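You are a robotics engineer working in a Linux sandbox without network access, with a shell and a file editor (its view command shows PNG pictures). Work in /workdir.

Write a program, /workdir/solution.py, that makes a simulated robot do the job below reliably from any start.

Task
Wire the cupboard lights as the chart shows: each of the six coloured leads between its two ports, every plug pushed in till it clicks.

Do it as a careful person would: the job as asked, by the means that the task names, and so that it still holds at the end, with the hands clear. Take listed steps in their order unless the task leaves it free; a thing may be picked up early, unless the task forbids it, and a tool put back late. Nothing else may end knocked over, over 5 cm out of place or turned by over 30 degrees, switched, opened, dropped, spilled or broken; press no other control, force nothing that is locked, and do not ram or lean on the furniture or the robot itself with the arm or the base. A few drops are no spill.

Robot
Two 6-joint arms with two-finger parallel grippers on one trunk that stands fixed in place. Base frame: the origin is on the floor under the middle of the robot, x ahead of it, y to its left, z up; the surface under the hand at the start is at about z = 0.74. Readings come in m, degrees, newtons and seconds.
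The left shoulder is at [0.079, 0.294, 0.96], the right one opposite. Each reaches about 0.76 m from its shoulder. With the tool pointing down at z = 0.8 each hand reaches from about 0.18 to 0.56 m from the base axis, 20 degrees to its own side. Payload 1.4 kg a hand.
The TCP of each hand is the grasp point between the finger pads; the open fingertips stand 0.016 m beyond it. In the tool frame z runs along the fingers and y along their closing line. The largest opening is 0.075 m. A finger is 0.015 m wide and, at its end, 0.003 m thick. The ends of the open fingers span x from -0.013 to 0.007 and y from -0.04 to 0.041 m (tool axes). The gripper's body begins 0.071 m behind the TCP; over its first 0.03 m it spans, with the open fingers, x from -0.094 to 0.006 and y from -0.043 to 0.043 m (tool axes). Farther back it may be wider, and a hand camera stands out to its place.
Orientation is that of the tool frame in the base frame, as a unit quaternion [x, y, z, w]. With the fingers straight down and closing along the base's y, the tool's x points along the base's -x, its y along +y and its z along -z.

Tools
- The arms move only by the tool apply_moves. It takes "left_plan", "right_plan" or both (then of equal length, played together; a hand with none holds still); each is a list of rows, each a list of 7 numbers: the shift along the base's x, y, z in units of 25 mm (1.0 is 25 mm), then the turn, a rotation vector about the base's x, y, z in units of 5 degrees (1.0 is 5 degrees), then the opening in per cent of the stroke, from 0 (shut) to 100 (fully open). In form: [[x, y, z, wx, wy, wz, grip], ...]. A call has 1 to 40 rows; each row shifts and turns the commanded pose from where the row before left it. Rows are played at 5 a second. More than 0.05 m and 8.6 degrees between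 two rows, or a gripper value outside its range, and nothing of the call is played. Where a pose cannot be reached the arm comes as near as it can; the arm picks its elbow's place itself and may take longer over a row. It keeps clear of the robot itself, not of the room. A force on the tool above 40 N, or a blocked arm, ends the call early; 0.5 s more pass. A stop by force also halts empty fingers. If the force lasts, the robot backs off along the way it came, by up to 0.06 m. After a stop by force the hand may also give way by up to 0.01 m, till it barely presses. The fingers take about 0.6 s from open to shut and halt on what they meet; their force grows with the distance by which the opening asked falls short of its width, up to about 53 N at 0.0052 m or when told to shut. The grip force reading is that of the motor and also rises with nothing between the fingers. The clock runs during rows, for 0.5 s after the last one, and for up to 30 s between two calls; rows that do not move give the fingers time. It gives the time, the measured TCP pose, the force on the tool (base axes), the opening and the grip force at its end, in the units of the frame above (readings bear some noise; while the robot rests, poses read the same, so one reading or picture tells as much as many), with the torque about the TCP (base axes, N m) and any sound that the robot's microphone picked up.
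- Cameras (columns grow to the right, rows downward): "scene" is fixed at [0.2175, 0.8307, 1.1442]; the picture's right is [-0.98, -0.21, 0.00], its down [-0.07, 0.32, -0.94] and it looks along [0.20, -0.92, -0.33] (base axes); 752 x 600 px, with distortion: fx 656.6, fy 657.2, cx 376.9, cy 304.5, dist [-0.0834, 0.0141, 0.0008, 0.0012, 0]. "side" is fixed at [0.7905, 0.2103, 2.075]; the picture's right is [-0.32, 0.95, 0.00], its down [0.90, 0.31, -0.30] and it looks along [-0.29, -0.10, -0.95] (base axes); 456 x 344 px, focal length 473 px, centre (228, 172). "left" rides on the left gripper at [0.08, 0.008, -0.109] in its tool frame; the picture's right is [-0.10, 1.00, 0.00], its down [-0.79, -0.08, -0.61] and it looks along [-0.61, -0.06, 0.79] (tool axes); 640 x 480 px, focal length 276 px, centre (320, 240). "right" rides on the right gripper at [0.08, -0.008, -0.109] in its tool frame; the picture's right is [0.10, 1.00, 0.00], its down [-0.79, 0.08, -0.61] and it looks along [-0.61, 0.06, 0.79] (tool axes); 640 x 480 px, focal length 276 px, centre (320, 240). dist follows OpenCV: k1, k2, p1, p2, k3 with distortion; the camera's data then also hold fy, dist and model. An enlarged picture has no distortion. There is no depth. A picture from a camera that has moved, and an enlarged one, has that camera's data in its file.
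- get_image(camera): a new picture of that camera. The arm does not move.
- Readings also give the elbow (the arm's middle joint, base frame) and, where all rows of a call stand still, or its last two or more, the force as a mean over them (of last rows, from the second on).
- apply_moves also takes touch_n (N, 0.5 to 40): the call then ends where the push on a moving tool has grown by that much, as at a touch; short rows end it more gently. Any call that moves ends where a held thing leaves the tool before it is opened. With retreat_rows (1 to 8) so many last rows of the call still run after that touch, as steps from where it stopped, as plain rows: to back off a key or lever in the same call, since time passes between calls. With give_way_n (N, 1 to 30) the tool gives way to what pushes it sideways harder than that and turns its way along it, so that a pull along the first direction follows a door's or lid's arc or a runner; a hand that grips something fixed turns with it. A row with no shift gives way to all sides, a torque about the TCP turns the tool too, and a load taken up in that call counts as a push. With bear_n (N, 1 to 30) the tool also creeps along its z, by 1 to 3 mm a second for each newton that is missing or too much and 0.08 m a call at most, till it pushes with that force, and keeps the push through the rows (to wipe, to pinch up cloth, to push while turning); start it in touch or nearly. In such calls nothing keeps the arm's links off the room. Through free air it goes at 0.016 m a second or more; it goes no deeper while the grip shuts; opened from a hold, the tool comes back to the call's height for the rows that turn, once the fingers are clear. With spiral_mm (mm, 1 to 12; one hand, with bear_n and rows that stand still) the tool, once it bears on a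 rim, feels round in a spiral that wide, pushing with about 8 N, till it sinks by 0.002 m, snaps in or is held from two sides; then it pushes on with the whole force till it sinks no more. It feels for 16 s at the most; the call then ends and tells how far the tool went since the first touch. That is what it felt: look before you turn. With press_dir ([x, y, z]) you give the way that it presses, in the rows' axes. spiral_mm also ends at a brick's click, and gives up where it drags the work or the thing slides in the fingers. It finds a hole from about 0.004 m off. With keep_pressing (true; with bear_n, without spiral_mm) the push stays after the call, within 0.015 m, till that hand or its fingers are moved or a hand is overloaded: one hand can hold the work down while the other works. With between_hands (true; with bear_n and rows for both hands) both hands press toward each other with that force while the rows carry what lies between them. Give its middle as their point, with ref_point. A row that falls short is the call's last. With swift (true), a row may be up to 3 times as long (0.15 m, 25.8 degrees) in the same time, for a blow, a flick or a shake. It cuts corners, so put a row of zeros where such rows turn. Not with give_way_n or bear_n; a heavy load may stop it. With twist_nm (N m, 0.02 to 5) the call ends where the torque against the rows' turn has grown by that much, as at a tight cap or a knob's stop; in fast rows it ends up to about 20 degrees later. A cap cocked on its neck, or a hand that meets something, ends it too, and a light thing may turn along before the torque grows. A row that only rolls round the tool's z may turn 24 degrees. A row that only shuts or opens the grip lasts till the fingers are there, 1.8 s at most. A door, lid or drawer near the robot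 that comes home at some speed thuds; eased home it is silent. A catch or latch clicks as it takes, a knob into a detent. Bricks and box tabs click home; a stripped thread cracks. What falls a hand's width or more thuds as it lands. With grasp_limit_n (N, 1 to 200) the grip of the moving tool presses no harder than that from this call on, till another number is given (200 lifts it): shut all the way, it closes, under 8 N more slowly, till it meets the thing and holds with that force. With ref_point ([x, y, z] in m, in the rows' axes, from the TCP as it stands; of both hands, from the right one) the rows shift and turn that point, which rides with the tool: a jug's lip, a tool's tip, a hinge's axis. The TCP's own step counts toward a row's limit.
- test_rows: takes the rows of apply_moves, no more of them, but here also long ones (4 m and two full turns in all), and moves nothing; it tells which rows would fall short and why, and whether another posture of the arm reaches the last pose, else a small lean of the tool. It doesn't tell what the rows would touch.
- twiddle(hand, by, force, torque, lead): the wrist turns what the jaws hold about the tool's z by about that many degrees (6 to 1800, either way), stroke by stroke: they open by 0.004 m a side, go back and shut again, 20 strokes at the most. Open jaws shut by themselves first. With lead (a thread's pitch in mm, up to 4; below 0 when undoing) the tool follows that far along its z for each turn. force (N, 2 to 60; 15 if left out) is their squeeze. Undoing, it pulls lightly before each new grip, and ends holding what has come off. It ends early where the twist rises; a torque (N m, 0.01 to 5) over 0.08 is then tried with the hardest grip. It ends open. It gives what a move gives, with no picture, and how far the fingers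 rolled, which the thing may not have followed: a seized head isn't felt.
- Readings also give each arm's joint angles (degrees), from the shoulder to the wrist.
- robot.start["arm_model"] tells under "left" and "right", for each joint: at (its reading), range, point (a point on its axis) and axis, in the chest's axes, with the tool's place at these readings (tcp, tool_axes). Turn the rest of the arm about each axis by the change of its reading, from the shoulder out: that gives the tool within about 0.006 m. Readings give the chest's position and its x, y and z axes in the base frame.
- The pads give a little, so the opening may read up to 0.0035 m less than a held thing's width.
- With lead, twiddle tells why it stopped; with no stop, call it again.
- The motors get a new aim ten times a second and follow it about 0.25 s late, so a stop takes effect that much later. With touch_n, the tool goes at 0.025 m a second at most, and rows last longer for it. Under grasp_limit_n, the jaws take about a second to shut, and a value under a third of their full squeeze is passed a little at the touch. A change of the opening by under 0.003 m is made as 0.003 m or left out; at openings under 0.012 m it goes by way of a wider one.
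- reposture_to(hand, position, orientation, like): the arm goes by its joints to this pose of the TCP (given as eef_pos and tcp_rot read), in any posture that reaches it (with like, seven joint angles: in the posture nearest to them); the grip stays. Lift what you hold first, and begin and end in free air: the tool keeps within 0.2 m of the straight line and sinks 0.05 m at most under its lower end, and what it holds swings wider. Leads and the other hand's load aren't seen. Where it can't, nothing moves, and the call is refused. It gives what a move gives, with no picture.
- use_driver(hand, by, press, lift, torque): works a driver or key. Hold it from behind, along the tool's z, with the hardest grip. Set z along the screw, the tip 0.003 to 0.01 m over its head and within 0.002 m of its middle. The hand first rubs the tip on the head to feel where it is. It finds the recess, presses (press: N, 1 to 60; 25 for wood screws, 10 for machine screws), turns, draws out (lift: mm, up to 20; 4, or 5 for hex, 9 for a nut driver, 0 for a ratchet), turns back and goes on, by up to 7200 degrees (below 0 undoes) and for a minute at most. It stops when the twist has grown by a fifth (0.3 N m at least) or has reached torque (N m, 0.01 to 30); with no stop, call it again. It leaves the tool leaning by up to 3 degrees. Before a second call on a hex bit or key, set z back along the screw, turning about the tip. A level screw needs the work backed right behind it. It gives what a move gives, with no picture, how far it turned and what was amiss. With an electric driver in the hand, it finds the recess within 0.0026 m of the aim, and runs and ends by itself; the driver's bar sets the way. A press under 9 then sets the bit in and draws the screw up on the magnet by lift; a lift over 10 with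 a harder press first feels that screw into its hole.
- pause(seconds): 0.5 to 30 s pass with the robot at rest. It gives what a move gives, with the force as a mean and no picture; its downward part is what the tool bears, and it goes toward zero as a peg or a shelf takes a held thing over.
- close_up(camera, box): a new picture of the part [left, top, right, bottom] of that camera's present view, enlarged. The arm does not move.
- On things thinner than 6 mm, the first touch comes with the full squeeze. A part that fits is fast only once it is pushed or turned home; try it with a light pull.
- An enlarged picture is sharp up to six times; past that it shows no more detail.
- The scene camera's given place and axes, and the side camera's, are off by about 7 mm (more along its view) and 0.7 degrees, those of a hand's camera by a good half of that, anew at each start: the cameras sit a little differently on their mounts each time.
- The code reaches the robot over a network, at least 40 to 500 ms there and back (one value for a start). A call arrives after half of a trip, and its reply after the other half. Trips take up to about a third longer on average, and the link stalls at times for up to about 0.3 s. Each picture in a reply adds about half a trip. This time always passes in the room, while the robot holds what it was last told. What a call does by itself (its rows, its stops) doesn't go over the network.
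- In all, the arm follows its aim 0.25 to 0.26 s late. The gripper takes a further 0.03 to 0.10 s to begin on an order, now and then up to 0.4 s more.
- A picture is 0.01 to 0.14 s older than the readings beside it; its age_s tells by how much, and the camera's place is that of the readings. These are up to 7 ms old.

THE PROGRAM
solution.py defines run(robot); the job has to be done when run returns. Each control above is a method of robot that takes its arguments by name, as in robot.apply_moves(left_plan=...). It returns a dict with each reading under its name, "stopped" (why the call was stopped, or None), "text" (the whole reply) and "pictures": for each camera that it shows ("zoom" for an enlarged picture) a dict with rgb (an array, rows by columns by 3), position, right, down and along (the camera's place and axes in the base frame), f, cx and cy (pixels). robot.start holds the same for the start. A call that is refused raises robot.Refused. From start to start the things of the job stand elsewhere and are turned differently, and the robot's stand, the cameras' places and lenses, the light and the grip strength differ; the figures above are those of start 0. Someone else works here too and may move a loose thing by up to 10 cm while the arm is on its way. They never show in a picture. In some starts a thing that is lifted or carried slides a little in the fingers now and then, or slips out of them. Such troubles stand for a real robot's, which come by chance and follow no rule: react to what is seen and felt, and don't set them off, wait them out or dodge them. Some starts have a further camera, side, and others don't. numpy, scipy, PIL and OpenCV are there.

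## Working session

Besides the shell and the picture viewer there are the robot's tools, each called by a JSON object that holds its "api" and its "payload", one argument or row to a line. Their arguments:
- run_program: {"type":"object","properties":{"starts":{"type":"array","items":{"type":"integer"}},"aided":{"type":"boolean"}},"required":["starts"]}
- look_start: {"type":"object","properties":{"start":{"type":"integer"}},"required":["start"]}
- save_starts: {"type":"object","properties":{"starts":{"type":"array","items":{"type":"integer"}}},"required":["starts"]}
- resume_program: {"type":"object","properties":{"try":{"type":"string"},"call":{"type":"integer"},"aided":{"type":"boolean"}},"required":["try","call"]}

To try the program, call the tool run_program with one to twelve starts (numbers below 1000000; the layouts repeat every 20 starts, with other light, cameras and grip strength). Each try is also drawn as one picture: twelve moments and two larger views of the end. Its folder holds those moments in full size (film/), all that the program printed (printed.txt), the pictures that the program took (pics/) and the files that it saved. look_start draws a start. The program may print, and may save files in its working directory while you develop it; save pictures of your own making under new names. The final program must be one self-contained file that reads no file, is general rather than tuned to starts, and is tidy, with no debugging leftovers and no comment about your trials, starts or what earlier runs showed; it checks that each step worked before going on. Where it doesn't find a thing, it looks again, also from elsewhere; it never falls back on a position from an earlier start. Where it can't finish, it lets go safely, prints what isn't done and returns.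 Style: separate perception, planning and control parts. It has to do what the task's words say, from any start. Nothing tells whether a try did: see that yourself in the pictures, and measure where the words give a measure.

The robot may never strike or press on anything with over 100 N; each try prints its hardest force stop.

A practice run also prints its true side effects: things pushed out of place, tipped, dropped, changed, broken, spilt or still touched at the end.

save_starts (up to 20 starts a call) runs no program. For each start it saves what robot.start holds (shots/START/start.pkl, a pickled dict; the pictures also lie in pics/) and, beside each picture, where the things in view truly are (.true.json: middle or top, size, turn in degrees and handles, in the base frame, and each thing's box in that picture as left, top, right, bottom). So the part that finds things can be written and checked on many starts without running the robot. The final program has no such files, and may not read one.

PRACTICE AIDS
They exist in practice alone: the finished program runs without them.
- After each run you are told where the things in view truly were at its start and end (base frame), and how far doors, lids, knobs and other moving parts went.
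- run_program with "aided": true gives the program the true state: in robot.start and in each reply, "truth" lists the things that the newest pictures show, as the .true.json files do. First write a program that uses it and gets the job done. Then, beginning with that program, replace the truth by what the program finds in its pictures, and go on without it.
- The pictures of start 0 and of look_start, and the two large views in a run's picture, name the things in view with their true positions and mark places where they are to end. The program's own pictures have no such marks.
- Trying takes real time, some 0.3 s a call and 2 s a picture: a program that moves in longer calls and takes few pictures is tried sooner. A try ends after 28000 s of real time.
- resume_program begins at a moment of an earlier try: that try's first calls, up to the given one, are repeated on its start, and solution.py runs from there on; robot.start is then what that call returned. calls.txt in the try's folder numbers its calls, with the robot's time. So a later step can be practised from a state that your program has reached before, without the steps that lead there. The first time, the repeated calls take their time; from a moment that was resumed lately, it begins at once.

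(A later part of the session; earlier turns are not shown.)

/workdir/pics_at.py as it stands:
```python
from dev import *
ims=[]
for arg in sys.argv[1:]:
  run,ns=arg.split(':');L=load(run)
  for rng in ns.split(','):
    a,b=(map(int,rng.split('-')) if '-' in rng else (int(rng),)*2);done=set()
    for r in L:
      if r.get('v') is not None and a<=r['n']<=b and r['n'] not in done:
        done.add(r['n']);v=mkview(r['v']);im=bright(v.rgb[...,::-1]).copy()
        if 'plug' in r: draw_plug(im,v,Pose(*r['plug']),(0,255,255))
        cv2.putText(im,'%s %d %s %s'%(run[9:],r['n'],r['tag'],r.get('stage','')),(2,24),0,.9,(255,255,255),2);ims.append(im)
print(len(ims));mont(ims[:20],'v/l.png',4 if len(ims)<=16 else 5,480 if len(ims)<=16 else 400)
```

```bash
cd /workdir && cat src/50_plan.py src/60_control.py
```

```text
# --------------------------------------------------------------------------------------
# Planning: poses and the order of work
# --------------------------------------------------------------------------------------
GRASP_PITCH = 35.0      # the fingers' front edges then stand upright, clear of the devices
PAD_TIP, FINGER_HEEL = np.array([0.002, 0.0, 0.016]), np.array([0.007, 0.0, 0.016])


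def at_height(pose, height):
    return pose.shifted([0, 0, height - pose.p[2]])


def wrapped(angle):
    return (angle + 180) % 360 - 180


def count_near(places, point, radius):
    return sum(np.linalg.norm((place - point)[:2]) < radius for place in places)


def pinch_pose(point, yaw=0.0, pitch=GRASP_PITCH):
    """The tool's pose with the fingertips on either side of a point, and down to its height."""
    axes = tool_axes(yaw, pitch)
    return Pose(axes, point - np.r_[axes[:2] @ PAD_TIP, axes[2] @ FINGER_HEEL])


def plug_grasp(along=-0.009):
    """The tool's pose in the frame of a plug that it holds for pushing in."""
    return pinch_pose(np.array([along, 0, -BODY_WIDTH / 2]))


def held_in(tool, plug):
    """How a plug sits in the tool's frame once the fingers have shut on it: centred and square."""
    held, across = tool.inverse() @ plug, np.array([0.0, 1.0, 0.0])
    ahead = unit(held.R[:, 0] * [1, 0, 1])
    return Pose(np.c_[ahead, across, np.cross(ahead, across)], held.p * [1, 0, 1])


def overview_pose(x, y):
    """The tool's pose from which its camera sees the table from this point onward."""
    return Pose(tool_axes(0, 0), np.array([x + 0.095, y, 0.16]))


def viewpoint(plugs):
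    """The point from which onward to see these plugs between the open fingers."""
    places = np.array([plug.p for plug in plugs])
    return np.clip(places[:, 0].min() - 0.11, -0.33, -0.2), places[:, 1].mean()


def spiral(radius, pitch=0.0015):
    """Offsets in the plane of the devices' fronts, winding out from the middle and back in."""
    turns = np.arange(1, 8 * (round(radius / pitch) + 1) + 1) / 8
    radii = np.minimum(pitch * turns, radius * (turns[-1] - turns))
    return radii[:, None] * np.c_[0 * turns, np.cos(2 * np.pi * turns), np.sin(2 * np.pi * turns)]


def loop_of(colour):
    """Points of the loop in which a lead will lie once both its plugs are in."""
    left, right = (PORTS[port, 1] for port in CHART[colour])
    depth = 0.215 - 0.28 * (left - right)
    angles = np.linspace(0, np.pi, 120)
    across, along = np.sign(np.cos(angles)) * np.abs(np.cos(angles)) ** 0.7, np.sin(angles) ** 0.7
    return np.c_[-depth * along, (left + right) / 2 + (left - right) / 2 * across]


def next_lead(lying, seated, setbacks):
    """The lead to go on with: one that is half done, else the first of the order in which
    the finished loops cover the fewest plugs that still lie about. A lead that gives much
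    trouble waits for the others."""
    todo = [colour for colour, ports in CHART.items() if not seated.issuperset(ports)]
    if not todo:
        return None
    fewest = min(setbacks[colour] // 6 for colour in todo)
    fresh = [colour for colour in todo if setbacks[colour] // 6 == fewest]
    for colour in fresh:
        if seated.intersection(CHART[colour]):
            return colour
    covering = {(a, b): sum(np.exp(-(np.linalg.norm(loop_of(a) - plug.p[:2], axis=1).min() / 0.022) ** 2)
                            for plug in lying[b])
                for a, b in itertools.permutations(todo, 2)}
    orders = [order for order in itertools.permutations(todo) if order[0] in fresh]
    return min(orders, key=lambda order: sum(covering[pair] for pair in itertools.combinations(order, 2)))[0]


def plug_choices(plugs, seated):
    """A (plug, port) for each loose plug. It is best to begin with the plug whose way leads
    off from the other one, which else is dragged along."""
    ports = [port for port in CHART[plugs[0].colour] if port not in seated]
    if len(plugs) == 1:
        return [(plugs[0], min(ports, key=lambda port: abs(PORTS[port, 1] - plugs[0].pose.p[1])))]
    left, right = sorted(plugs, key=lambda plug: -plug.pose.p[1])
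    choices = [(left, ports[0]), (right, ports[1])]
    return choices if left.pose.p[1] + right.pose.p[1] < PORTS[ports, 1].sum() else choices[::-1]


# --------------------------------------------------------------------------------------
# Planning: where to take hold
# --------------------------------------------------------------------------------------
def grid(xs, ys, zs):
    return np.stack(np.meshgrid(xs, ys, zs), -1).reshape(-1, 3)


ROW_SPAN = np.arange(-0.70, 0.07, 0.004)
BOARD_POINTS = np.vstack([grid(BASE_PLATE_X, ROW_SPAN, np.linspace(0.002, BASE_PLATE_HEIGHT, 3)),
                          grid(0.0, ROW_SPAN, np.linspace(BASE_PLATE_HEIGHT, DEVICE_HEIGHT, 5)),
                          grid(CHART_X, ROW_SPAN[::5], np.arange(0.08, 0.2, 0.02))])
STAND_POINTS = grid(STAND_X, np.arange(-0.5, 0.5, 0.02), np.arange(TABLE_Z, STAND_Z + 0.01, 0.015))     # base frame
PLUG_SURFACE = np.vstack([circle(x, 0.008 if abs(x) < BODY_LENGTH / 2 + 0.001 else 0.0035, 12)
                          for x in np.linspace(-0.024, 0.024, 25)])
PLUG_SURFACE[:, 1:] = np.clip(PLUG_SURFACE[:, 1:], -BODY_WIDTH / 2, BODY_WIDTH / 2)
SEATED_SURFACE = np.vstack([PLUG_SURFACE, grid(np.arange(-0.044, -0.024, 0.002), [-0.002, 0.002], 0.0)])
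ABOVE_PLUG = ConvexHull(grid([-0.03, 0.026], [-0.006, 0.006], [0.012, 0.08])).equations
AROUND_PLUG = ConvexHull(PLUG_SURFACE).equations


@functools.lru_cache
def hand_planes(opening):
    """The bounding planes of each part of the hand, in the tool frame."""
    fingers = [(FINGER_HULL + [0, opening / 2, 0]) * [1, side, 1] for side in (-1, 1)]
    return [ConvexHull(part).equations for part in (*fingers, HAND_BODY_HULL, CAMERA_HULL)]


def clearance(points, pose, *hulls):
    """How far these points keep from convex hulls at a pose, at the least."""
    local = pose.inverse()(points)
    local = local[np.linalg.norm(local, axis=1) < 0.19]
    return min((local @ planes[:, :3].T + planes[:, 3]).max(1).min(initial=1.0) for planes in hulls)


@dataclass
class Pinch:
    """A way to take hold of a lead: the tool's pose in the frame of its plug, and the opening."""
    pose: Pose
    opening: float
    cost: float = 0.0
    lifts: bool = True          # else the plug is only dragged
    most_turn: float = 180.0    # by how much the plug can be turned with this hold


class LoosePlug:
    """A plug on the table and what is near it: solid things as points, and the cords as a map."""
    DRAG_COST = 1.3

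    def __init__(self, table, colour, pose, others, seated, board, cord=None):
        """Given a cord, the plug is not in sight, but only thought to be at that cord's end."""
        self.table, self.colour, self.pose, self.in_sight = table, colour, pose, cord is None
        self.cord = table.cord(colour, pose, 0.16) if self.in_sight else cord
        self.clutter = np.maximum(table.clutter(colour, table.near(pose, self.cord)), np.float32(0.3) * ~table.seen)
        self.fixed = np.vstack([BOARD_POINTS, board.inverse()(STAND_POINTS)]
                               + [seated_plug(port)(SEATED_SURFACE) for port in seated])
        self.others = np.reshape([other(PLUG_SURFACE) for other in others], (-1, 3))
        self.anchors = [seated_plug(port)([SLEEVE_END, 0, 0]) for port in CHART[colour] if port in seated]

    def cords_at(self, points):
        return self.table.at(self.clutter, self.table.flat(points))

    def hindrance(self, tool, opening, width, above=0.0):
        """The cost of what is in the way of fingers that come down and shut on something this
        wide. Loose things make it a last resort; fixed ones bar it."""
        way = [tool.shifted([0, 0, height]) for height in np.arange(0, 0.045, 0.011)]
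        room, spare = (min(clearance(points, pose, *hand_planes(opening)) for pose in way)
                       for points in (self.fixed, self.others))
        across = np.arange(width / 2 + 0.002, opening / 2 + 0.0035, 0.001)
        swept = tool(grid(np.linspace(-0.003, 0.006, 5), np.r_[-across, across], PAD_TIP[2]))
        cords = self.cords_at(np.c_[swept[:, :2], np.full(len(swept), CORD_RADIUS)]).max()
        over_cords = tool(FINGER_HEEL)[2] > 2 * CORD_RADIUS
        worst = max(ramp(room, 0.006, 0.001), 2 * ramp(spare, 0.005, -0.003), (0.9 if over_cords else 2.0) * cords, above)
        return np.inf if room < 0.001 else worst + 2.0 * (worst >= 1)

    def grasps(self):
        """The ways to lift the plug so that it can be pushed in."""
        plug = self.pose
        if not self.in_sight or clearance(self.fixed, plug, ABOVE_PLUG) < 0.001:
            return
        for along, opening in itertools.product((-0.009, -0.006, -0.011), (0.026, 0.021)):
            top = plug(grid(along + np.linspace(-0.01, 0.004, 8), np.linspace(-0.005, 0.005, 6), BODY_WIDTH / 2))
            hindrance = self.hindrance(plug @ plug_grasp(along), opening, BODY_WIDTH, 2 * self.cords_at(top).max())
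            yield Pinch(plug_grasp(along), opening, hindrance + 30 * (abs(along + 0.009) + 0.026 - opening))

    def holds(self):
        """The ways to take hold of the plug or its cord so as to drag it."""
        plug, cord = self.pose, self.cord
        places = []     # the fingertips' place, yaw, width of what they take, cost, most turn
        if self.in_sight:
            for along, tips in itertools.product((-0.008, 0.0, 0.008), (0.0, 0.005)):
                places.append((plug([along, 0, tips - BODY_WIDTH / 2]), plug.yaw, BODY_WIDTH, 20 * tips, 180))
            places.append((plug([SLEEVE_END + 0.005, 0, -BODY_WIDTH / 2]), plug.yaw, 0.008, 0.2, 90))
        for index in range(2 if self.in_sight else 6, min(len(cord) - 1, 30), 2):
            x, y = cord[index - 1] - cord[index + 1]
            places.append((np.r_[cord[index], -0.0005], np.degrees(np.arctan2(y, x)), 2 * CORD_RADIUS,
                           0.4 + 0.03 * index, 30))
        for (point, yaw, width, cost, most_turn), pitch, flip in itertools.product(places, (35, 18, 0), (0, 180)):
            if abs(wrapped(yaw + flip)) <= 105:
                tool, opening = pinch_pose(point, yaw + flip, pitch), width + 0.011
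                hindrance = self.hindrance(tool, opening, width, 0.9 * self.cords_at(point[None])[0])
                extra = self.DRAG_COST + hindrance + (GRASP_PITCH + flip - pitch) / 500
                yield Pinch(plug.inverse() @ tool, opening, cost + extra, False, most_turn)

    def free_spots(self, port, shunned):
        """Other places for the plug, where it can well be taken, the best first."""
        rated, plug = [], self.pose
        for x, aside, yaw in itertools.product(np.arange(-0.15, -0.07, 0.015), np.arange(-0.09, 0.091, 0.015),
                                               range(-60, 61, 20)):
            spot = lying_plug(x, plug.p[1] + aside, yaw)
            sleeve, way = spot([SLEEVE_END, 0, 0]), np.linalg.norm(spot.p - plug.p)
            taut = any(np.linalg.norm(sleeve - anchor) > 0.68 * CORD_LENGTH for anchor in self.anchors)
            if way > 0.025 and not taut and PORTS[-1, 1] - 0.02 < spot.p[1] < 0.02:
                cords = self.cords_at(spot(grid(np.arange(-0.02, 0.021, 0.004), np.arange(-0.02, 0.021, 0.004), -0.004)))
                crossed = self.cords_at(np.linspace(plug.p, spot.p, 40)[10:]).max()
                rated.append((5 * cords.mean() + 0.5 * cords.max() + 0.25 * crossed + 2 * way + 3 * abs(x + 0.11) + abs(yaw) / 300
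                              + 2 * abs(spot.p[1] - PORTS[port, 1]) + 0.3 * count_near(shunned, spot.p, 0.02), spot))
        return [spot for _, spot in sorted(rated, key=lambda item: item[0])]

    def drag_path(self, pinch, spot):
        """The tool's way that slides the plug to a spot and then turns it, or None if it is barred."""
        plug = self.pose
        angle = np.clip(wrapped(spot.yaw - plug.yaw), -pinch.most_turn, pinch.most_turn)
        start = wrapped((plug @ pinch.pose).yaw + 180)
        angle = np.clip(start + angle, -80, 80) - start
        slid = [plug.shifted(share * (spot.p - plug.p)) for share in np.linspace(0.2, 1, 5)]
        turned = [lying_plug(*spot.p[:2], plug.yaw + share * angle) for share in np.linspace(0.25, 1, 4)]
        least = min(0.002, clearance(self.fixed, plug, AROUND_PLUG))
        for pose in slid + turned:
            if (clearance(self.fixed, pose @ pinch.pose, *hand_planes(pinch.opening)) < 0.002
                    or clearance(self.fixed, pose, AROUND_PLUG) < least):
                return None
        return [pose @ pinch.pose for pose in slid[-1:] + turned[1::2]]


def options(plugs, seated, tried):
    """Each way to go on with a lead's loose plugs, as (plug, port, pinch), the best first.
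    Holds near those already tried go down the list."""
    rated = []
    for rank, (plug, port) in enumerate(plug_choices(plugs, seated)):
        for pinch in itertools.chain(plug.grasps(), plug.holds()):
            repeats = count_near(tried, (plug.pose @ pinch.pose)(PAD_TIP), 0.009)
            rated.append((pinch.cost + 0.5 * rank + 0.8 * repeats, plug, port, pinch))
    return [option for cost, *option in sorted(rated, key=lambda item: item[0]) if cost < np.inf]


# --------------------------------------------------------------------------------------
# Control: one arm
# --------------------------------------------------------------------------------------
def camera_pose(picture):
    axes = np.array([picture["right"], picture["down"], picture["along"]], float).T
    return Pose(turn(rotvec_of(axes)), np.array(picture["position"], float))


class Setback(Exception):
    """A step did not work out."""


def attempt(step, *arguments):
    """Take a step, and tell whether it has worked."""
    try:
        step(*arguments)
        return True
    except Setback as setback:
        print(f"Setback: {setback}.")
        return False


class Arm:
    """One arm, moved and seen in the board frame.

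    Each joint is a spring with friction between its aim and its reading. The aims are kept
    track of, so that they can lead the joints by their friction and by the load to be borne.
    """
    STIFFNESS = np.array([80.0, 80.0, 80.0, 13.5, 13.5, 13.5])       # N m per radian
    STICTION = np.radians([0.17, 0.75, 0.5, 0.45, 0.3, 0.3])
    SHAKE = np.radians([0.5, 1.3, 1.2, -1.0, 0.7, 0.7])
    FADING = (1.15, -1.1, -1.05, 1.0, 0.95, -0.9, -0.85, 0.8, 0.75, -0.7, -0.65, 0.55, 0.5, -0.4, 0.0)
    MOST_LAG = 0.016        # of the tool behind its aim, in free air

    def __init__(self, robot, side):
        self.robot, self.side = robot, side
        self.sign = 1 if side == "left" else -1
        self.chain = Chain(robot.start, side)
        seat = self.chain.tool.inverse() @ camera_pose(robot.start["pictures"][side])
        self.calibration = Calibration(self.chain, seat)
        self.aim = self.chain.home.copy()
        self.aim_known = True
        self.friction, self.sag = self.STICTION.copy(), np.zeros(6)
        self.opening = STROKE
        self.clicked = False
        self._take(robot.start)

    def _take(self, reply):
        axes = Rotation.from_quat(reply[self.side + "_tcp_rot"]).as_matrix()
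        angles = np.radians(reply[self.side + "_joint angles"])[Chain.JOINTS]
        self.q = self.chain.inverse(Pose(axes, np.array(reply[self.side + "_eef_pos"])), angles)
        self.gap = reply[self.side + "_finger_gap"]
        self._listen(reply)

    def _listen(self, reply):
        """A plug snaps as it goes home, and pops as it comes out."""
        heard = " ".join(line for line in reply["text"].splitlines() if line.startswith("heard"))
        for sound in re.findall("snap|click|pop", heard):
            self.clicked = sound != "pop"

    @property
    def tool(self):
        return self.calibration.tool(self.q)

    def joints_for(self, tool):
        """The joint readings for a pose of the tool, or None if it is out of reach."""
        target = self.calibration.target(tool)
        offset = target.p - self.chain.points[0]
        bearing = np.arctan2(offset[1], offset[0])
        q = self.chain.inverse(target, np.r_[bearing, np.radians([30, 115, 0, 90]), bearing])
        return q - self.calibration.state[Calibration.OFFSETS] if self.chain.reaches(target, q) else None

    def look(self, at=None, zoom=1.0):
        """A picture from the hand's camera, enlarged around a point if one is given."""
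        if at is None:
            reply = self.robot.get_image(camera=self.side)
        else:
            whole = self.view_of(self.robot.start["pictures"][self.side])
            half = whole.centre / zoom
            middle = np.clip(whole.project(at), half, 2 * whole.centre - half)
            box = [int(round(v)) for v in (*(middle - half), *(middle + half))]
            reply = self.robot.close_up(camera=self.side, box=box)
        self._listen(reply)
        picture = reply["pictures"][self.side if at is None else "zoom"]
        self.q = self.chain.inverse(camera_pose(picture) @ self.calibration.given_seat.inverse(), self.q)
        return self.view_of(picture)

    def view_of(self, picture):
        centre = np.array([picture["cx"], picture["cy"]], float)
        return View(np.ascontiguousarray(picture["rgb"]), picture["f"], centre, self.q, self.calibration.camera(self.q))

    def play(self, aims):
        """Send the joints' aims, a row for each, or several where the step is long."""
        steps = [self.aim]
        for q in aims:
            twist = self.chain.forward(steps[-1])[0].twist_to(self.chain.forward(q)[0])
            steps += list(np.linspace(steps[-1], q, steps_for(twist, 0.04) + 1)[1:])
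        grip = float(np.clip(100 * self.opening / STROKE, 0, 100))
        for first in range(0, len(steps) - 1, 40):
            poses = [self.chain.forward(q)[0] for q in steps[first:first + 41]]
            twists = [a.twist_to(b) for a, b in zip(poses, poses[1:])]
            rows = [[*map(float, t[:3] / 0.025), *map(float, np.degrees(t[3:]) / 5), grip] for t in twists]
            try:
                reply = self.robot.apply_moves(**{self.side + "_plan": rows})
            except self.robot.Refused as refusal:
                raise Setback(f"a move is refused: {refusal}") from refusal
            self._take(reply)
            if reply["stopped"]:
                self.aim, self.aim_known = self.q.copy(), False
                raise Setback(reply["stopped"])
            self.aim = steps[first + len(rows)]

    def move(self, *goals, step=0.035, settle=False):
        """Go along straight lines through the goals. Settling shakes the joints ever less,
        which ends their sticking."""
        aims, start = [self.aim], self.calibration.tool(self.aim)
        for goal in goals:
            twist = start.twist_to(goal)
            for share in np.linspace(0, 1, steps_for(twist, step) + 1)[1:]:
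                aims.append(self.calibration.joints(start.nudged(share * twist), aims[-1]))
            start = goal
        if settle:
            aims += [aims[-1] + share * self.SHAKE for share in self.FADING]
        self.play(aims[1:] + aims[-1:])

    def steer(self, goals, forces=np.zeros(3), at=np.zeros(3)):
        """Take small, exact steps through the goals, with a force for each at a point of the tool.
        Returns which way each joint was to go last, and by how much it has fallen short."""
        aims, last = [], self.q
        for goal, force in zip(goals, np.broadcast_to(forces, (len(goals), 3))):
            q = self.calibration.joints(goal, last)
            way = np.clip((q - last) / np.radians(0.1), -1, 1)
            torques = self.calibration.jacobian(q).T @ np.r_[force, np.cross(goal.R @ at, force)]
            aims.append(q + self.sag + way * self.friction + torques / self.STIFFNESS)
            last = q
        self.play([(self.aim + aims[0]) / 2] + aims + aims[-1:])
        return way, last - self.q

    def approach(self, goals, at=np.zeros(3)):
        """Steer through free air, learning the joints' friction and sag. Returns how far a point
        of the tool is off."""
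        way, short = self.steer(goals, at=at)
        short = 0.35 * np.clip(short, -self.STICTION, self.STICTION) * (np.abs(way) == 1)
        self.sag = np.clip(self.sag + short, -2 * self.STICTION, 2 * self.STICTION)
        self.friction = np.clip(self.friction + way * short, 0.3 * self.STICTION, 2.5 * self.STICTION)
        return self.tool(at) - goals[-1](at)

    def grip(self, opening):
        self.opening = opening
        self.play([self.aim] * 2)

    def regain_aim(self):
        """After a stop, or rows that fell short, the aim is known only roughly: in free air, set it anew."""
        pose = self.chain.forward(self.aim)[0]
        if self.aim_known and np.linalg.norm(self.chain.forward(self.q)[0].p - pose.p) < self.MOST_LAG:
            return
        try:
            self._take(self.robot.reposture_to(
                hand=self.side, position=pose.p.tolist(), orientation=Rotation.from_matrix(pose.R).as_quat().tolist(),
                like=np.insert(np.degrees(self.aim), 2, 0.0).tolist()))
            self.aim_known = True
        except self.robot.Refused:
            self.aim, self.aim_known = self.q.copy(), False
```

```bash
cd /workdir && cat src/65_skills.py src/70_job.py
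```

```text
# --------------------------------------------------------------------------------------
# Control: what a hand does
# --------------------------------------------------------------------------------------
TRAVEL_HEIGHT, CARRY_HEIGHT = 0.10, 0.07
ROW_MIDDLE = PORTS[[0, -1], 1].mean()
BEFORE_PORT = np.array([-0.017, 0.0, -0.007])       # with the pin's tip here, the camera sees the port
HOLDING = (BODY_WIDTH - 0.0022, BODY_WIDTH + 0.0008)    # the gap reads within this on a plug's body


class Hand:
    """The steps of the job, as one hand takes them. Each raises Setback if it fails."""
    # x, y from the row's middle toward the arm's own side, z, yaw toward that side, pitch
    SURVEY = ((-0.17, 0.10, 0.13, 0, 40), (-0.14, 0.10, 0.13, 0, 45), (-0.13, -0.02, 0.13, -10, 45),
              (-0.08, 0.05, 0.10, 15, 40), (-0.07, 0.22, 0.09, 0, 30), (-0.09, 0.15, 0.16, -20, 15),
              (-0.17, 0.20, 0.11, -10, 30), (-0.06, 0.30, 0.05, 0, 35), (-0.06, 0.14, 0.05, 0, 35),
              (-0.06, 0.0, 0.05, 0, 35))

    def __init__(self, robot, side):
        self.arm = Arm(robot, side)
        self.table = None
        self.parked = False

    def strain(self, *poses):
        """How awkward it is for the arm to come down to these poses; infinite if one is out of reach."""
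        worst = 0.0
        for pose in (*poses, *(at_height(pose, TRAVEL_HEIGHT) for pose in poses)):
            q = self.arm.joints_for(pose)
            if q is None or q[2] < np.radians(35):
                return np.inf
            worst = max(worst, abs(q[0]) + 2 * max(0.0, np.radians(70) - q[2]))
        return worst

    def within_reach(self, pose):
        """The pose itself, or else one on the way from it to the middle of the arm's range."""
        easy = self.arm.calibration.board.inverse()([0.36, 0.25 * self.arm.sign, 0.0])
        for share in np.linspace(0, 1, 21):
            nearer = pose.shifted(share * (easy - pose.p) * [1, 1, 0])
            q = self.arm.joints_for(nearer)
            if q is not None and q[2] > np.radians(35):
                return nearer
        raise Setback("a pose is out of reach")

    def travel(self, goal, height=TRAVEL_HEIGHT, step=0.035):
        """Go up, across above the leads, and down."""
        arm, self.parked = self.arm, False
        arm.calibration.play[:] = 0
        start = arm.calibration.tool(arm.aim)
        up = [at_height(start, height)] if start.p[2] < height - 0.005 else []
        over = [at_height(goal, height)] if goal.p[2] < height else []
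        arm.move(*up, *over, goal, step=step)
        arm.regain_aim()

    def park(self):
        if not self.parked:
            rest = Pose(tool_axes(0, 0), np.array([0.30, 0.42 * self.arm.sign, TABLE_Z + 0.26]))
            self.travel(self.arm.calibration.board.inverse() @ rest)
            self.parked = True

    def calibrate(self):
        """Look at the row of ports from several sides, then at the hand's own fingertips."""
        arm, calibration = self.arm, self.arm.calibration
        backgrounds = [arm.robot.start["pictures"][arm.side]["rgb"]]
        for aside, (x, y, z, yaw, pitch) in itertools.product((0.0, -0.08, 0.08), self.SURVEY):
            if len(calibration.sightings) < 2:      # the board's place is still unsure
                x, z = min(x, -0.13), max(z, 0.13)
            place = np.array([x, ROW_MIDDLE + arm.sign * y + aside, z])
            if not attempt(lambda: self.travel(self.within_reach(Pose(tool_axes(arm.sign * yaw, pitch), place)))):
                continue
            view = arm.look()
            backgrounds.append(view.rgb)
            ports = track_ports(view, range(len(PORTS)), 0.012) if calibration.sightings else {}
            if len(ports) < 4 and len(calibration.sightings) < 3:
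                ports = identify_ports(view)
            if len(ports) >= 2:
                calibration.add(view, ports)
                self.note_table(view)
            if len(calibration.sightings) >= len(self.SURVEY) and self.table is not None:
                apexes = finger_apexes(view, arm.tool, arm.gap, backgrounds)
                if apexes is not None:
                    calibration.shift_seat(seat_shift(view, arm.tool, arm.gap, apexes))
                    return
        raise Setback(f"the {arm.side} hand could not be calibrated against the ports")

    def note_table(self, view):
        colour = table_colour(view, hand_mask(view, self.arm.tool, self.arm.gap, 0.003))
        self.table = self.table if colour is None else colour

    def map_of(self, view, seated):
        hidden = hand_mask(view, self.arm.tool, self.arm.gap, 0.003)
        hidden |= plug_mask(view, [seated_plug(port) for port in seated], 0.003 * view.f / 0.3)
        return TableMap(view, hidden, self.table)

    def overview(self, x, y, seated):
        self.arm.opening = STROKE
        self.travel(self.within_reach(overview_pose(x, y)))
        view = self.arm.look()
        self.note_table(view)
        return self.map_of(view, seated)

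    def inspect(self, ports):
        """Of these neighbouring ports, those that show empty and those whose plug is short of home."""
        middle = PORTS[ports[len(ports) // 2]]
        self.arm.opening = STROKE
        self.travel(self.within_reach(Pose(tool_axes(0, 25), middle + [-0.05, 0, 0.075])))
        view = self.arm.look(middle, 1.5)
        empty, shares = set(track_ports(view, ports, 0.005)), colour_shares(view.rgb, self.table)
        return empty, {port for port in set(ports) - empty if stands_out(view, shares[LEAD_OF_PORT[port]], port)}

    def locate(self, colour, plug, seated, zoom):
        """Look closely at a lying plug. Returns its pose, or None, and the map around it."""
        view = self.arm.look(plug.p, zoom)
        table = self.map_of(view, seated)
        matches = [match for rating, match in table.plugs(colour)
                   if rating > CLOSE_RATING and np.linalg.norm(match.p - plug.p) < 0.02]
        if not matches:
            return None, table
        nearest = min(matches, key=lambda match: np.linalg.norm(match.p - plug.p))
        doubt = np.array([0.003, 0.003, 1e-4, 0.01, 0.01, 0.15])
        return fit_plug(view, table.picture_shares[colour], nearest, doubt)[0], table

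    def hover(self, colour, plug, pinch, seated):
        """Go to just above a lying plug. Returns its pose as seen from there, or None."""
        self.arm.opening = 0.034
        self.travel((plug @ pinch.pose).shifted([0, 0, 0.05]))
        seen, _ = self.locate(colour, plug, seated, 2.5)
        return seen if seen and abs(wrapped(seen.yaw - plug.yaw)) < 25 else None

    def take_hold(self, tool, opening):
        """Come down to a pose and shut the fingers."""
        arm = self.arm

        def above(*heights):
            return [tool.shifted([0, 0, height]) for height in heights]

        arm.opening = opening
        arm.move(*above(0.045, 0.03), step=0.01)
        if np.linalg.norm(arm.approach(above(0.026, 0.022))) > 0.0015:
            arm.approach(above(0.018))
        arm.steer(above(0.014, 0.01, 0.006, 0.003))
        arm.steer([tool])
        if np.linalg.norm(arm.tool.p - tool.p) > 0.0015:
            arm.steer([tool])
        if arm.tool.p[2] > tool.p[2] + 0.003:       # a raised cord yields to a light push
            arm.steer([tool], np.array([0.0, 0.0, -2.5]))
        if arm.tool.p[2] > tool.p[2] + 0.005:
            raise Setback("the fingers have met something on the way down")
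        arm.grip(0.0)
        arm.clicked = False

    def take_plug(self, colour, plug, pinch):
        """Shut the fingers on a plug's body. Returns the plug's pose in the tool's frame."""
        self.take_hold(plug @ pinch.pose, pinch.opening)
        self.check_hold(colour)
        return held_in(self.arm.tool, plug)

    def check_hold(self, colour):
        if not HOLDING[0] < self.arm.gap < HOLDING[1]:
            raise Setback(f"the fingers do not hold the {colour} plug by its body")

    def drag(self, colour, start, opening, path):
        """Slide a part of a lead over the table, beneath whatever lies across it."""
        self.take_hold(start, opening)
        if self.arm.gap < 0.001:
            raise Setback(f"the fingers have missed the {colour} lead")
        self.arm.steer([start.shifted([0, 0, 0.003])])
        self.arm.move(*[tool.shifted([0, 0, 0.004]) for tool in path], step=0.01)

    def lay_down(self, tool):
        """Put what the fingers hold back on the table, with the tool at this pose."""
        self.travel(tool.shifted([0, 0, 0.025]), CARRY_HEIGHT, step=0.02)
        self.arm.steer([tool.shifted([0, 0, height]) for height in (0.018, 0.012, 0.007, 0.003, 0.002)])

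    def let_go(self):
        """Open the fingers a little and draw them up and back."""
        arm = self.arm
        arm.grip(min(arm.opening if arm.opening > 0 else arm.gap + 0.011, STROKE))
        tool = arm.tool
        if tool.p[2] < TRAVEL_HEIGHT - 0.03:
            arm.move(tool.shifted([-0.003, 0, 0.03]), at_height(tool.shifted([-0.015, 0, 0]), TRAVEL_HEIGHT), step=0.015)

    def sight(self, colour, port, held, seated):
        """In front of a port, see where the empty ports are and how the plug sits in the fingers."""
        arm = self.arm
        self.check_hold(colour)
        view = arm.look(PORTS[port] - [0.015, 0, 0], 2.0)
        ports = track_ports(view, set(range(len(PORTS))) - seated, 0.005)
        if ports:
            arm.calibration.add(view, ports)
        sits = plug_in_hand(view, colour_shares(view.rgb, self.table)[colour], arm.tool, arm.gap, held)
        if sits and abs(held.twist_to(sits)[4]) > np.radians(9):
            raise Setback(f"the {colour} plug has turned in the fingers")
        return sits or held

    def plug_in(self, colour, port, held, seated):
        """Carry a plug to its port and push it in till it clicks."""
        arm = self.arm
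        before = plug_at(port, colour, BEFORE_PORT) @ held.inverse()
        if np.linalg.norm(arm.tool.p - before.p) > 0.02:
            self.travel(before.shifted([-0.03, 0, 0.015]), CARRY_HEIGHT, step=0.02)
        for radius in (0.004, 0.005, 0.006):
            arm.move(before, step=0.01, settle=True)
            if np.linalg.norm(arm.tool.p - before.p) > 0.013:
                raise Setback(f"something holds the {colour} lead back")
            pin = Pin(arm, colour, port, self.sight(colour, port, held, seated))
            if pin.push_home(pin.feel_for_hole(radius)):
                return
            pin.withdraw()
        raise Setback(f"the {colour} plug does not go into {PORT_NAMES[port]}")


class Pin:
    """The pin of a held plug, steered by the offset of its tip from a port's mouth."""
    INWARD = np.array([1.0, 0.0, -0.1])
    WIGGLE = np.radians(2.2)
    PUSHES = (12, 16, 20, 24, 28, 30)       # newtons

    def __init__(self, arm, colour, port, held):
        self.arm, self.port, self.held = arm, port, held
        self.colour, self.point = colour, held(pin_tip(colour))

    @property
    def tip(self):
        return self.arm.tool(self.point) - PORTS[self.port]

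    def poses(self, tips, leans=np.zeros(3)):
        return [plug_at(self.port, self.colour, tip, lean) @ self.held.inverse()
                for tip, lean in zip(tips, np.broadcast_to(leans, (len(tips), 3)))]

    def press(self, push, around=np.zeros((2, 3))):
        """Push lightly along the port's axis, at these offsets from it."""
        self.arm.steer(self.poses(around + self.tip * [1, 0, 0]), push * self.INWARD, self.point)

    def shove(self, push):
        """Build up a push, or a pull, wiggle the plug under it, and ease off again."""
        shares = np.r_[0.3, 0.6, 0.8, np.ones(8), 0.7, 0.4, 0.15, 0.0]
        leans = self.WIGGLE * np.vstack([np.zeros((4, 3)), circle(0.0, 1.0, 6), np.zeros((5, 3))])
        self.arm.steer(self.poses([self.tip * [1, 0, 0]] * len(shares), leans),
                       push * shares[:, None] * self.INWARD, self.point)

    def feel_for_hole(self, radius):
        """Touch the port with the pin and feel round. Returns how far in the tip is once it has
        surely left the rim."""
        arm = self.arm
        arm.approach(self.poses([[-0.014, 0, -0.002], [-0.011, 0, 0]]), self.point)
        for x in (-0.008, -0.005, -0.003):
            if np.abs(arm.approach(self.poses([[x, 0, 0]]), self.point)[1:]).max() < 0.001 and x > -0.006:
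                break
        arm.steer(self.poses([[-0.001, 0, 0], [0.001, 0, 0], [0.003, 0, 0]]), at=self.point)
        self.press(2.0)
        touch = self.tip[0]
        self.press(3.0, spiral(radius))
        return min(0.0015, touch + 0.004)

    def push_home(self, inside=-np.inf):
        """Push ever harder, unless the tip stays short of this depth. Tells whether it has clicked."""
        for push in self.PUSHES:
            try:
                self.shove(push)
            except Setback:
                if not self.arm.clicked:
                    raise
            if self.arm.clicked or (push >= 16 and self.tip[0] < inside):
                break
        return self.arm.clicked

    def withdraw(self):
        """Pull the pin out of the port, as gently as will do."""
        for pull in (0, 3, 6, 10, 14, 18, 23):
            if pull < 8:
                self.arm.steer(self.poses([[-0.009, 0, 0]] * 2), -pull * self.INWARD, self.point)
            else:
                self.shove(-pull)
            if self.tip[0] < -0.004:
                return
        raise Setback(f"the {self.colour} plug sticks in {PORT_NAMES[self.port]}")


# --------------------------------------------------------------------------------------
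# The job
# --------------------------------------------------------------------------------------
class Job:
    MOST_SETBACKS = 24      # for each lead

    def __init__(self, robot):
        self.hands = [Hand(robot, side) for side in ("left", "right")]
        self.seated = set()         # ports in which a plug has clicked
        self.doubtful = set()       # ports in which a plug may stick without having clicked
        self.lying = {colour: [] for colour in CHART}
        self.setbacks = dict.fromkeys(CHART, 0)
        self.tried = []             # where the fingers have taken hold without getting a plug in
        self.phantoms = {colour: [] for colour in CHART}        # where a close look has shown no plug

    @property
    def board(self):
        """The board frame in the base frame, as the arm that is calibrated first finds it."""
        return self.hands[1].arm.calibration.board

    def use(self, hand):
        for other in self.hands:
            if other is not hand:
                other.park()
        return hand

    def hand_at(self, y):
        return self.hands[int(self.board([-0.1, y, 0])[1] < 0)]

    def hand_for(self, *poses):
        """The hand that reaches these poses of the tool best, or None."""
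        strain, index = min((hand.strain(*poses), index) for index, hand in enumerate(self.hands))
        return self.hands[index] if strain < np.inf else None

    def open_ports(self, colour):
        return [port for port in CHART[colour] if port not in self.seated]

    def note_seated(self, port):
        self.seated.add(port)
        self.doubtful.discard(port)

    def look_over(self, x, y, hand=None):
        """Look down on the table, and note the plugs that seem to lie there."""
        table = self.use(hand or self.hand_at(y)).overview(x, y, self.seated | self.doubtful)
        middle = table.view.pose.p[1]
        for colour in CHART:
            matches = table.plugs(colour) if self.open_ports(colour) else []
            rated = [(rating - 0.15 * count_near(self.phantoms[colour], pose.p, 0.015), pose) for rating, pose in matches
                     if abs(pose.p[1] - middle) < 0.25 and self.board(pose.p)[0] > STAND_X + 0.05]
            found = [pose for rating, pose in sorted(rated, key=lambda match: -match[0]) if rating > FAR_RATING[colour]]
            unseen = [pose for pose in self.lying[colour]
                      if abs(pose.p[1] - middle) > 0.25 or table.at(np.float32(table.seen), pose.p[None])[0] < 0.5]
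            self.lying[colour] = (found + unseen)[:len(self.open_ports(colour))]
        return table

    def loose_plug(self, table, colour, pose, cord=None):
        others = [other for poses in self.lying.values() for other in poses if np.linalg.norm(other.p - pose.p) > 0.009]
        return LoosePlug(table, colour, pose, others, self.seated | self.doubtful, self.board, cord)

    def look_closely(self, hand, colour):
        """Those of a lead's seeming plugs that a close look bears out."""
        looks = []
        for guess in self.lying[colour]:
            pose, table = hand.locate(colour, guess, self.seated | self.doubtful, 2.0)
            if pose is None:
                self.phantoms[colour].append(guess.p)
            elif not count_near([other.p for other, _ in looks], pose.p, 0.009):
                looks.append((pose, table))
        self.lying[colour] = [pose for pose, _ in looks]
        return [self.loose_plug(table, colour, pose) for pose, table in looks]

    def search(self, colour):
        """Find a lead's loose plugs, from several places if need be, and last from above them."""
        x, y = viewpoint(self.lying[colour] or [seated_plug(port).shifted([-0.1, 0, 0]) for port in self.open_ports(colour)])
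        for place in ((x, y), (-0.3, y + 0.12), (-0.3, y - 0.12), (-0.18, y + 0.06), (-0.18, y - 0.06),
                      (-0.27, ROW_MIDDLE + 0.25), (-0.27, ROW_MIDDLE), (-0.27, ROW_MIDDLE - 0.25), (-0.27, y)):
            self.lying[colour] = []
            self.look_over(*place)
            better = viewpoint(self.lying[colour]) if self.lying[colour] else place
            if abs(better[1] - place[1]) > 0.05 or better[0] < place[0] - 0.05:
                self.look_over(*(place := better))
            if plugs := self.look_closely(self.hand_at(place[1]), colour):
                return plugs
        self.phantoms[colour].clear()
        return [self.follow_cord(colour)]

    def follow_cord(self, colour):
        """Follow the cord from a lead's seated plug to where it gets lost: the other plug is there."""
        for port, aside in itertools.product(self.seated.intersection(CHART[colour]), (0.0, -0.04, 0.04)):
            table = self.look_over(-0.26, PORTS[port, 1] + aside)
            cord = table.cord(colour, seated_plug(port), CORD_LENGTH)[::-1]
            if len(cord) > 24:
                x, y = cord[0] - cord[3]
                sleeve = lying_plug(*cord[0], np.degrees(np.arctan2(y, x)))
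                return self.loose_plug(table, colour, Pose(sleeve.R, sleeve([-SLEEVE_END, 0, 0])), cord[:-16])
        raise Setback(f"no {colour} plug is to be seen")

    def work_on(self, colour):
        """Bring one more plug of a lead into its port, or nearer to that."""
        for port in self.doubtful.intersection(CHART[colour]):
            return self.plug_anew(colour, port)
        for plug, port, pinch in options(self.search(colour), self.seated, self.tried):
            start = plug.pose @ pinch.pose
            if pinch.lifts:
                if hand := self.hand_for(start, seated_plug(port) @ pinch.pose):
                    return self.connect(self.use(hand), plug, pinch, port)
            elif self.hand_for(start):
                for spot in plug.free_spots(port, self.tried)[:60:3]:
                    path = plug.drag_path(pinch, spot)
                    if path and (hand := self.hand_for(start, *path)):
                        self.lying[colour] = [spot]
                        return self.drag(self.use(hand), plug, pinch, path)
        raise Setback(f"the {colour} plug can be neither taken nor dragged")

    def drag(self, hand, plug, pinch, path):
        """Slide a plug that cannot be taken where it lies to a better place."""
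        self.setbacks[plug.colour] += 1
        self.tried.append((plug.pose @ pinch.pose)(PAD_TIP))
        try:
            pose = hand.hover(plug.colour, plug.pose, pinch, self.seated) or plug.pose
            hand.drag(plug.colour, pose @ pinch.pose, pinch.opening, path)
        finally:
            hand.let_go()

    def connect(self, hand, plug, pinch, port):
        """Take a plug off the table and plug it in; else put it back."""
        colour = plug.colour
        self.tried.append((plug.pose @ pinch.pose)(PAD_TIP))
        pose = hand.hover(colour, plug.pose, pinch, self.seated)
        if pose is None:
            raise Setback(f"the {colour} plug does not show where it was")
        try:
            self.insert(hand, colour, port, hand.take_plug(colour, pose, pinch), pose @ pinch.pose)
            self.tried.pop()
            self.lying[colour] = [other for other in self.lying[colour] if other is not plug.pose]
        finally:
            hand.let_go()

    def insert(self, hand, colour, port, held, put_back):
        try:
            hand.plug_in(colour, port, held, self.seated | self.doubtful)
            self.note_seated(port)
        except Setback:
            self.doubtful.add(port)
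            if hand.arm.gap > 0.002 and (hand.arm.tool @ held)(pin_tip(colour))[0] < -0.003:
                hand.lay_down(put_back)
            raise

    def plug_anew(self, colour, port):
        """Take a new hold of a plug that sticks in its port without having clicked, and push it
        home; if need be, pull it out first."""
        self.doubtful.discard(port)
        plug, pinch = seated_plug(port).shifted([-0.004, 0, 0]), Pinch(plug_grasp(), 0.026)
        hand = self.hand_for(plug @ pinch.pose)
        if hand is None or port in self.use(hand).inspect([port])[0]:
            return
        try:
            hand.travel((plug @ pinch.pose).shifted([0, 0, 0.05]))
            held = hand.take_plug(colour, plug, pinch)
            self.doubtful.add(port)
            pin = Pin(hand.arm, colour, port, held)
            if pin.push_home():
                return self.note_seated(port)
            pin.withdraw()
            self.doubtful.discard(port)
            self.insert(hand, colour, port, held, lying_plug(-0.09, PORTS[port, 1], 0) @ pinch.pose)
        finally:
            hand.let_go()

    def check(self, ports):
        """Look at these ports once more: a plug may have been pulled out, fully or in part."""
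        empty, short = self.use(self.hand_at(PORTS[ports, 1].mean())).inspect(ports)
        self.doubtful |= short & self.seated
        self.seated -= empty | short

    def wire(self):
        while (colour := next_lead(self.lying, self.seated, self.setbacks)) and self.setbacks[colour] < self.MOST_SETBACKS:
            if not attempt(self.work_on, colour):
                self.setbacks[colour] += 1

    def run(self):
        left, right = self.hands
        self.use(right).calibrate()
        attempt(self.look_over, -0.29, ROW_MIDDLE - 0.2, right)
        left.arm.calibration.expect_board(right.arm.calibration)
        self.use(left).calibrate()
        attempt(self.look_over, -0.29, ROW_MIDDLE + 0.2, left)
        for _ in range(3):
            self.wire()
            wired = set(self.seated)
            for first in range(0, len(PORTS), 3):
                attempt(self.check, [first, first + 1, first + 2])
            if self.seated == wired:
                break

    def finish(self):
        for hand in self.hands:
            if not any(attempt(hand.park) for _ in range(2)):
                print(f"Not done: the {hand.arm.side} hand is not parked.")
        for colour in CHART:
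            for port in self.open_ports(colour):
                print(f"Not done: the {colour} lead is not plugged into {PORT_NAMES[port]}.")
        if len(self.seated) == len(PORTS):
            print("All twelve plugs have clicked into their ports.")


def run(robot):
    job = Job(robot)
    attempt(job.run)
    job.finish()
```

```bash
cd /workdir && python summ.py 018_start16 | cut -c1-260
```

```text
== 018_start16
[21] CAL finger seat [1.1 -0.6 2.4] hand [0.5 0.9 -5.8] board [0.5431 0.2328 0.7391 -0.0019] offs [0. -0. 0.6 -1.6 0.7 -1.6]
[44] CAL finger seat [3.1 -4. -4.] hand [2.7 0.9 -6.8] board [0.5288 0.2406 0.7372 0.0033] offs [0. 0.5 0.7 0.7 1. -2.1]
[50] left black -101,-110,24 cost 0.39 z0.5 ->0 |f-0.7,0.4 p-0.5 s1.0 m[4.9 0.2 1.2] 8.7 10.2 14.2 OK20
[75] left black -36,-168,-11 cost 0.32 z0.4 ->2 |f0.8,0.2 p0.2 s1.0 m[5.2 0.9 0.2] 7.9 8.8 9.6 12.1 13.8 OK28
[105] right yellow -104,-411,25 cost 0.14 z1. ->10 |f1.1,0.7 p-0.6 s1.0 m[3.4 0.2 0.8] 4.8 5.5 6.5 10.2 OK24
[133] right yellow -126,-359,64 along -11 open 26 cost 0.22 z0.7 ->7 |f1.6,0.3 p-0.5 s1.0 m[5.6 -1.8 1.1] 6.4 7.1 10.6 OK20
[159] right blue -112,-252,-46 cost 0.20 z2.9 ->5 |f0.6,1.4 p-1.2 s1.0 m[5.9 -0.4 0.8] 8.4 12.2 OK16
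[185] left blue -39,-225,-63 cost 0.78 z0.8 ->4 |f0.9,0.9 p12. s0.9 
   !! [201] SETBACK blue the blue plug has turned in the fingers
[201] ANEW blue 4
[204] CHECK [4] ({4}, set())
[210] DRAG left blue -23,-216,-37 cost 1.73 at [-33.2 -211.8 7.9] yaw -29 open 23.7 to [-98. -231.2 7.9] yaw -0 z0.3 <gap 0.0122>
[224] left blue -49,-216,-34 cost 0.40 z0.9 ->4 |f-0.3,-0.7 p4. s1.0 m[4.7 2.1 1.8] 3. 2.9 3.2 3.3 3.5 3.5 pull3 |f-0.3,0.2 p-1.4 s0.3 m[6.2 1.3 4.3] 4. 3.8 3.9 4.3 4.4 4.2 pull3 pull6 |f1.,0.8 p3.2 s1.0 m[5.2 1.1 4.2] 3.8 3.3 4.4 4.2 4.1 4. pull3 
   !! [292] SETBACK blue the blue plug does not go into DIMMER OUT
[292] ANEW blue 4
[295] CHECK [4] ({4}, set())
[299] left blue -41,-213,-33 cost 0.47 z0. ->4 |f1.,0.5 p-3.6 s0.0 m[3.3 4.5 -3.1] 1.1 0.9 |f0.7,1.1 p-0.4 s1.0 m[6.8 2.6 5.7] 4.8 4.3 4.7 4.5 5.1 4.6 pull3 pull6 |f0.7,0.1 p-0.8 s0.0 m[5.8 1.1 4.6] 4.1 3.7 3.6 3.7 4.2 4. pull3 
   !! [362] SETBACK blue the blue plug does not go into DIMMER OUT
[362] ANEW blue 4
[365] CHECK [4] ({4}, set())
[371] DRAG left blue -28,-200,-31 cost 1.93 at [-37.8 -201.7 6.5] yaw -15 open 23.7 to [-113. -230.2 6.5] yaw -0 z0.4 <gap 0.0122>
[385] left blue -49,-199,-13 cost 0.41 z0.2 ->4 |f1.,1.3 p5.2 s1.0 m[4.4 1.5 4.5] 2.3 2.1 2.5 2.1 2.7 2.3 pull3 pull6 |f0.6,0.2 p-1.5 s0.0 m[4.5 2.6 5.3] 2.6 2.6 2.8 2.6 2.9 2.8 pull3 pull6 |f0.7,-0.7 p-2.6 s0.3 m[5.3 1.8 4.8] 3.8 2.9 3.1 3.3 3.1 3.3 pull3 
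   !! [455] SETBACK blue the blue plug does not go into DIMMER OUT
[460] right green -83,-489,15 cost 0.24 z0.4 ->6 |f1.5,0.1 p0.6 s1.0 m[4.3 -0.6 1.2] 5.8 6.6 7.2 9.3 11.2 OK28
[489] DRAG right green -59,-565,-14 cost 1.56 at [-78. -559.9 2.9] yaw -13 open 19.0 to [-124. -564.9 2.9] yaw -0 z3.4 <gap 0.0134>
[504] right green -66,-582,-30 along -11 open 21 cost 0.27 z0.4 ->9 |f1.4,0.1 p-0.2 s1.0 m[4.5 0.3 0.8] 6.5 7.1 7.7 9.5 12. OK28
[533] right purple -181,-631,-8 cost 0.18 z0.8 ->11 |f0.5,0.5 p-0.1 s1.0 m[5.4 1.4 0.9] 7.6 10.8 OK16
[558] right purple -164,-459,50 along -6 open 21 cost 0.94 z1. ->8 |f-0.,0.9 p2.6 s1.0 m[4.3 -0.8 1.1] 5.9 5.9 7.2 9.1 10.7 OK28
[589] left red -103,-49,-27 along -6 open 26 cost 0.16 z2.6 ->3 |f1.3,1.9 p0.3 s1.0 m[3.7 2.1 0.8] 4. 4.3 5. 9. OK24
[618] DRAG left red -49,11,38 cost 2.30 at [-66.6 -3.7 2.9] yaw 36 open 19.0 to [-124. 10.6 2.9] yaw 0 z2.3 <gap 0.0122>
[632] left red -94,32,49 cost 0.29 z0.6 ->1 |f-0.8,0.1 p-0.2 s1.0 m[4.1 1.6 0.4] 5.8 7.1 8.6 11.2 OK24
[657] ANEW blue 4
[660] CHECK [4] ({4}, set())
[671] DRAG right blue -31,-193,16 cost 2.17 at [-38.7 -195.5 7.9] yaw 16 open 23.7 to [-113. -238.3 7.9] yaw 0 z27.8 gap0.0237 
   !! [680] SETBACK blue the fingers have met something on the way down
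 
   !! [688] SETBACK blue the blue plug can be neither taken nor dragged
 
   !! [691] SETBACK blue the blue plug can be neither taken nor dragged
 
   !! [694] SETBACK blue the blue plug can be neither taken nor dragged
[700] DRAG right blue -30,-193,15 cost 2.19 at [-37.5 -187.8 7.9] yaw 1 open 23.7 to [-113. -237.9 7.9] yaw 0 z25.8 gap0.024 
   !! [709] SETBACK blue the fingers have met something on the way down
 <lost from hover>
[720] DRAG right blue -31,-193,13 cost 2.15 at [-38.7 -195.3 7.9] yaw 13 open 23.7 to [-113. -238.5 7.9] yaw -0 z24.5 gap0.0243 
   !! [729] SETBACK blue the fingers have met something on the way down
[740] DRAG right blue -31,-193,14 cost 2.19 at [-37.5 -187.5 7.9] yaw 1 open 23.7 to [-113. -238.3 7.9] yaw 0 z25.3 gap0.024 
   !! [749] SETBACK blue the fingers have met something on the way down
[760] DRAG right blue -31,-193,14 cost 4.58 at [-47.9 -184. 2.9] yaw -6 open 19.0 to [-124. -238.2 2.9] yaw 0 z6. gap0.0189 
   !! [769] SETBACK blue the fingers have met something on the way down
[779] DRAG left blue -28,-195,179 cost 2.55 at [-36.3 -194.8 7.9] yaw -1 open 23.7 to [-106.4 -232.1 7.9] yaw -80 z24.7 gap0.0234 
   !! [788] SETBACK blue the fingers have met something on the way down
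 <lost from hover>
[805] DRAG left blue -28,-195,14 cost 5.38 at [-76.1 -188.9 2.4] yaw -52 open 14.6 to [-149.9 -222.8 2.3] yaw -66 z1.1 gap0.0029 <gap 0.0029> *STOP 
   !! [815] SETBACK blue stopped in row 5 (left hand): the held thing left the tool; the commanded pose is now the measured one
 <regain 3.5 True>
[822] DRAG right blue -35,-227,-29 cost 2.51 at [-150. -167.1 2.4] yaw 28 open 14.6 to [-235.1 -230. 2.2] yaw 57 z1.7 gap0.0006 
   !! [831] SETBACK blue the fingers have missed the blue lead
[837] CHECK [3, 4, 5] ({4}, set())
[842] END cpu 54 time 1643.5
```

```bash
cd /workdir && python pics_at.py 018_start16:183-200,222-260,297-330,383-400
```

```text
20
```

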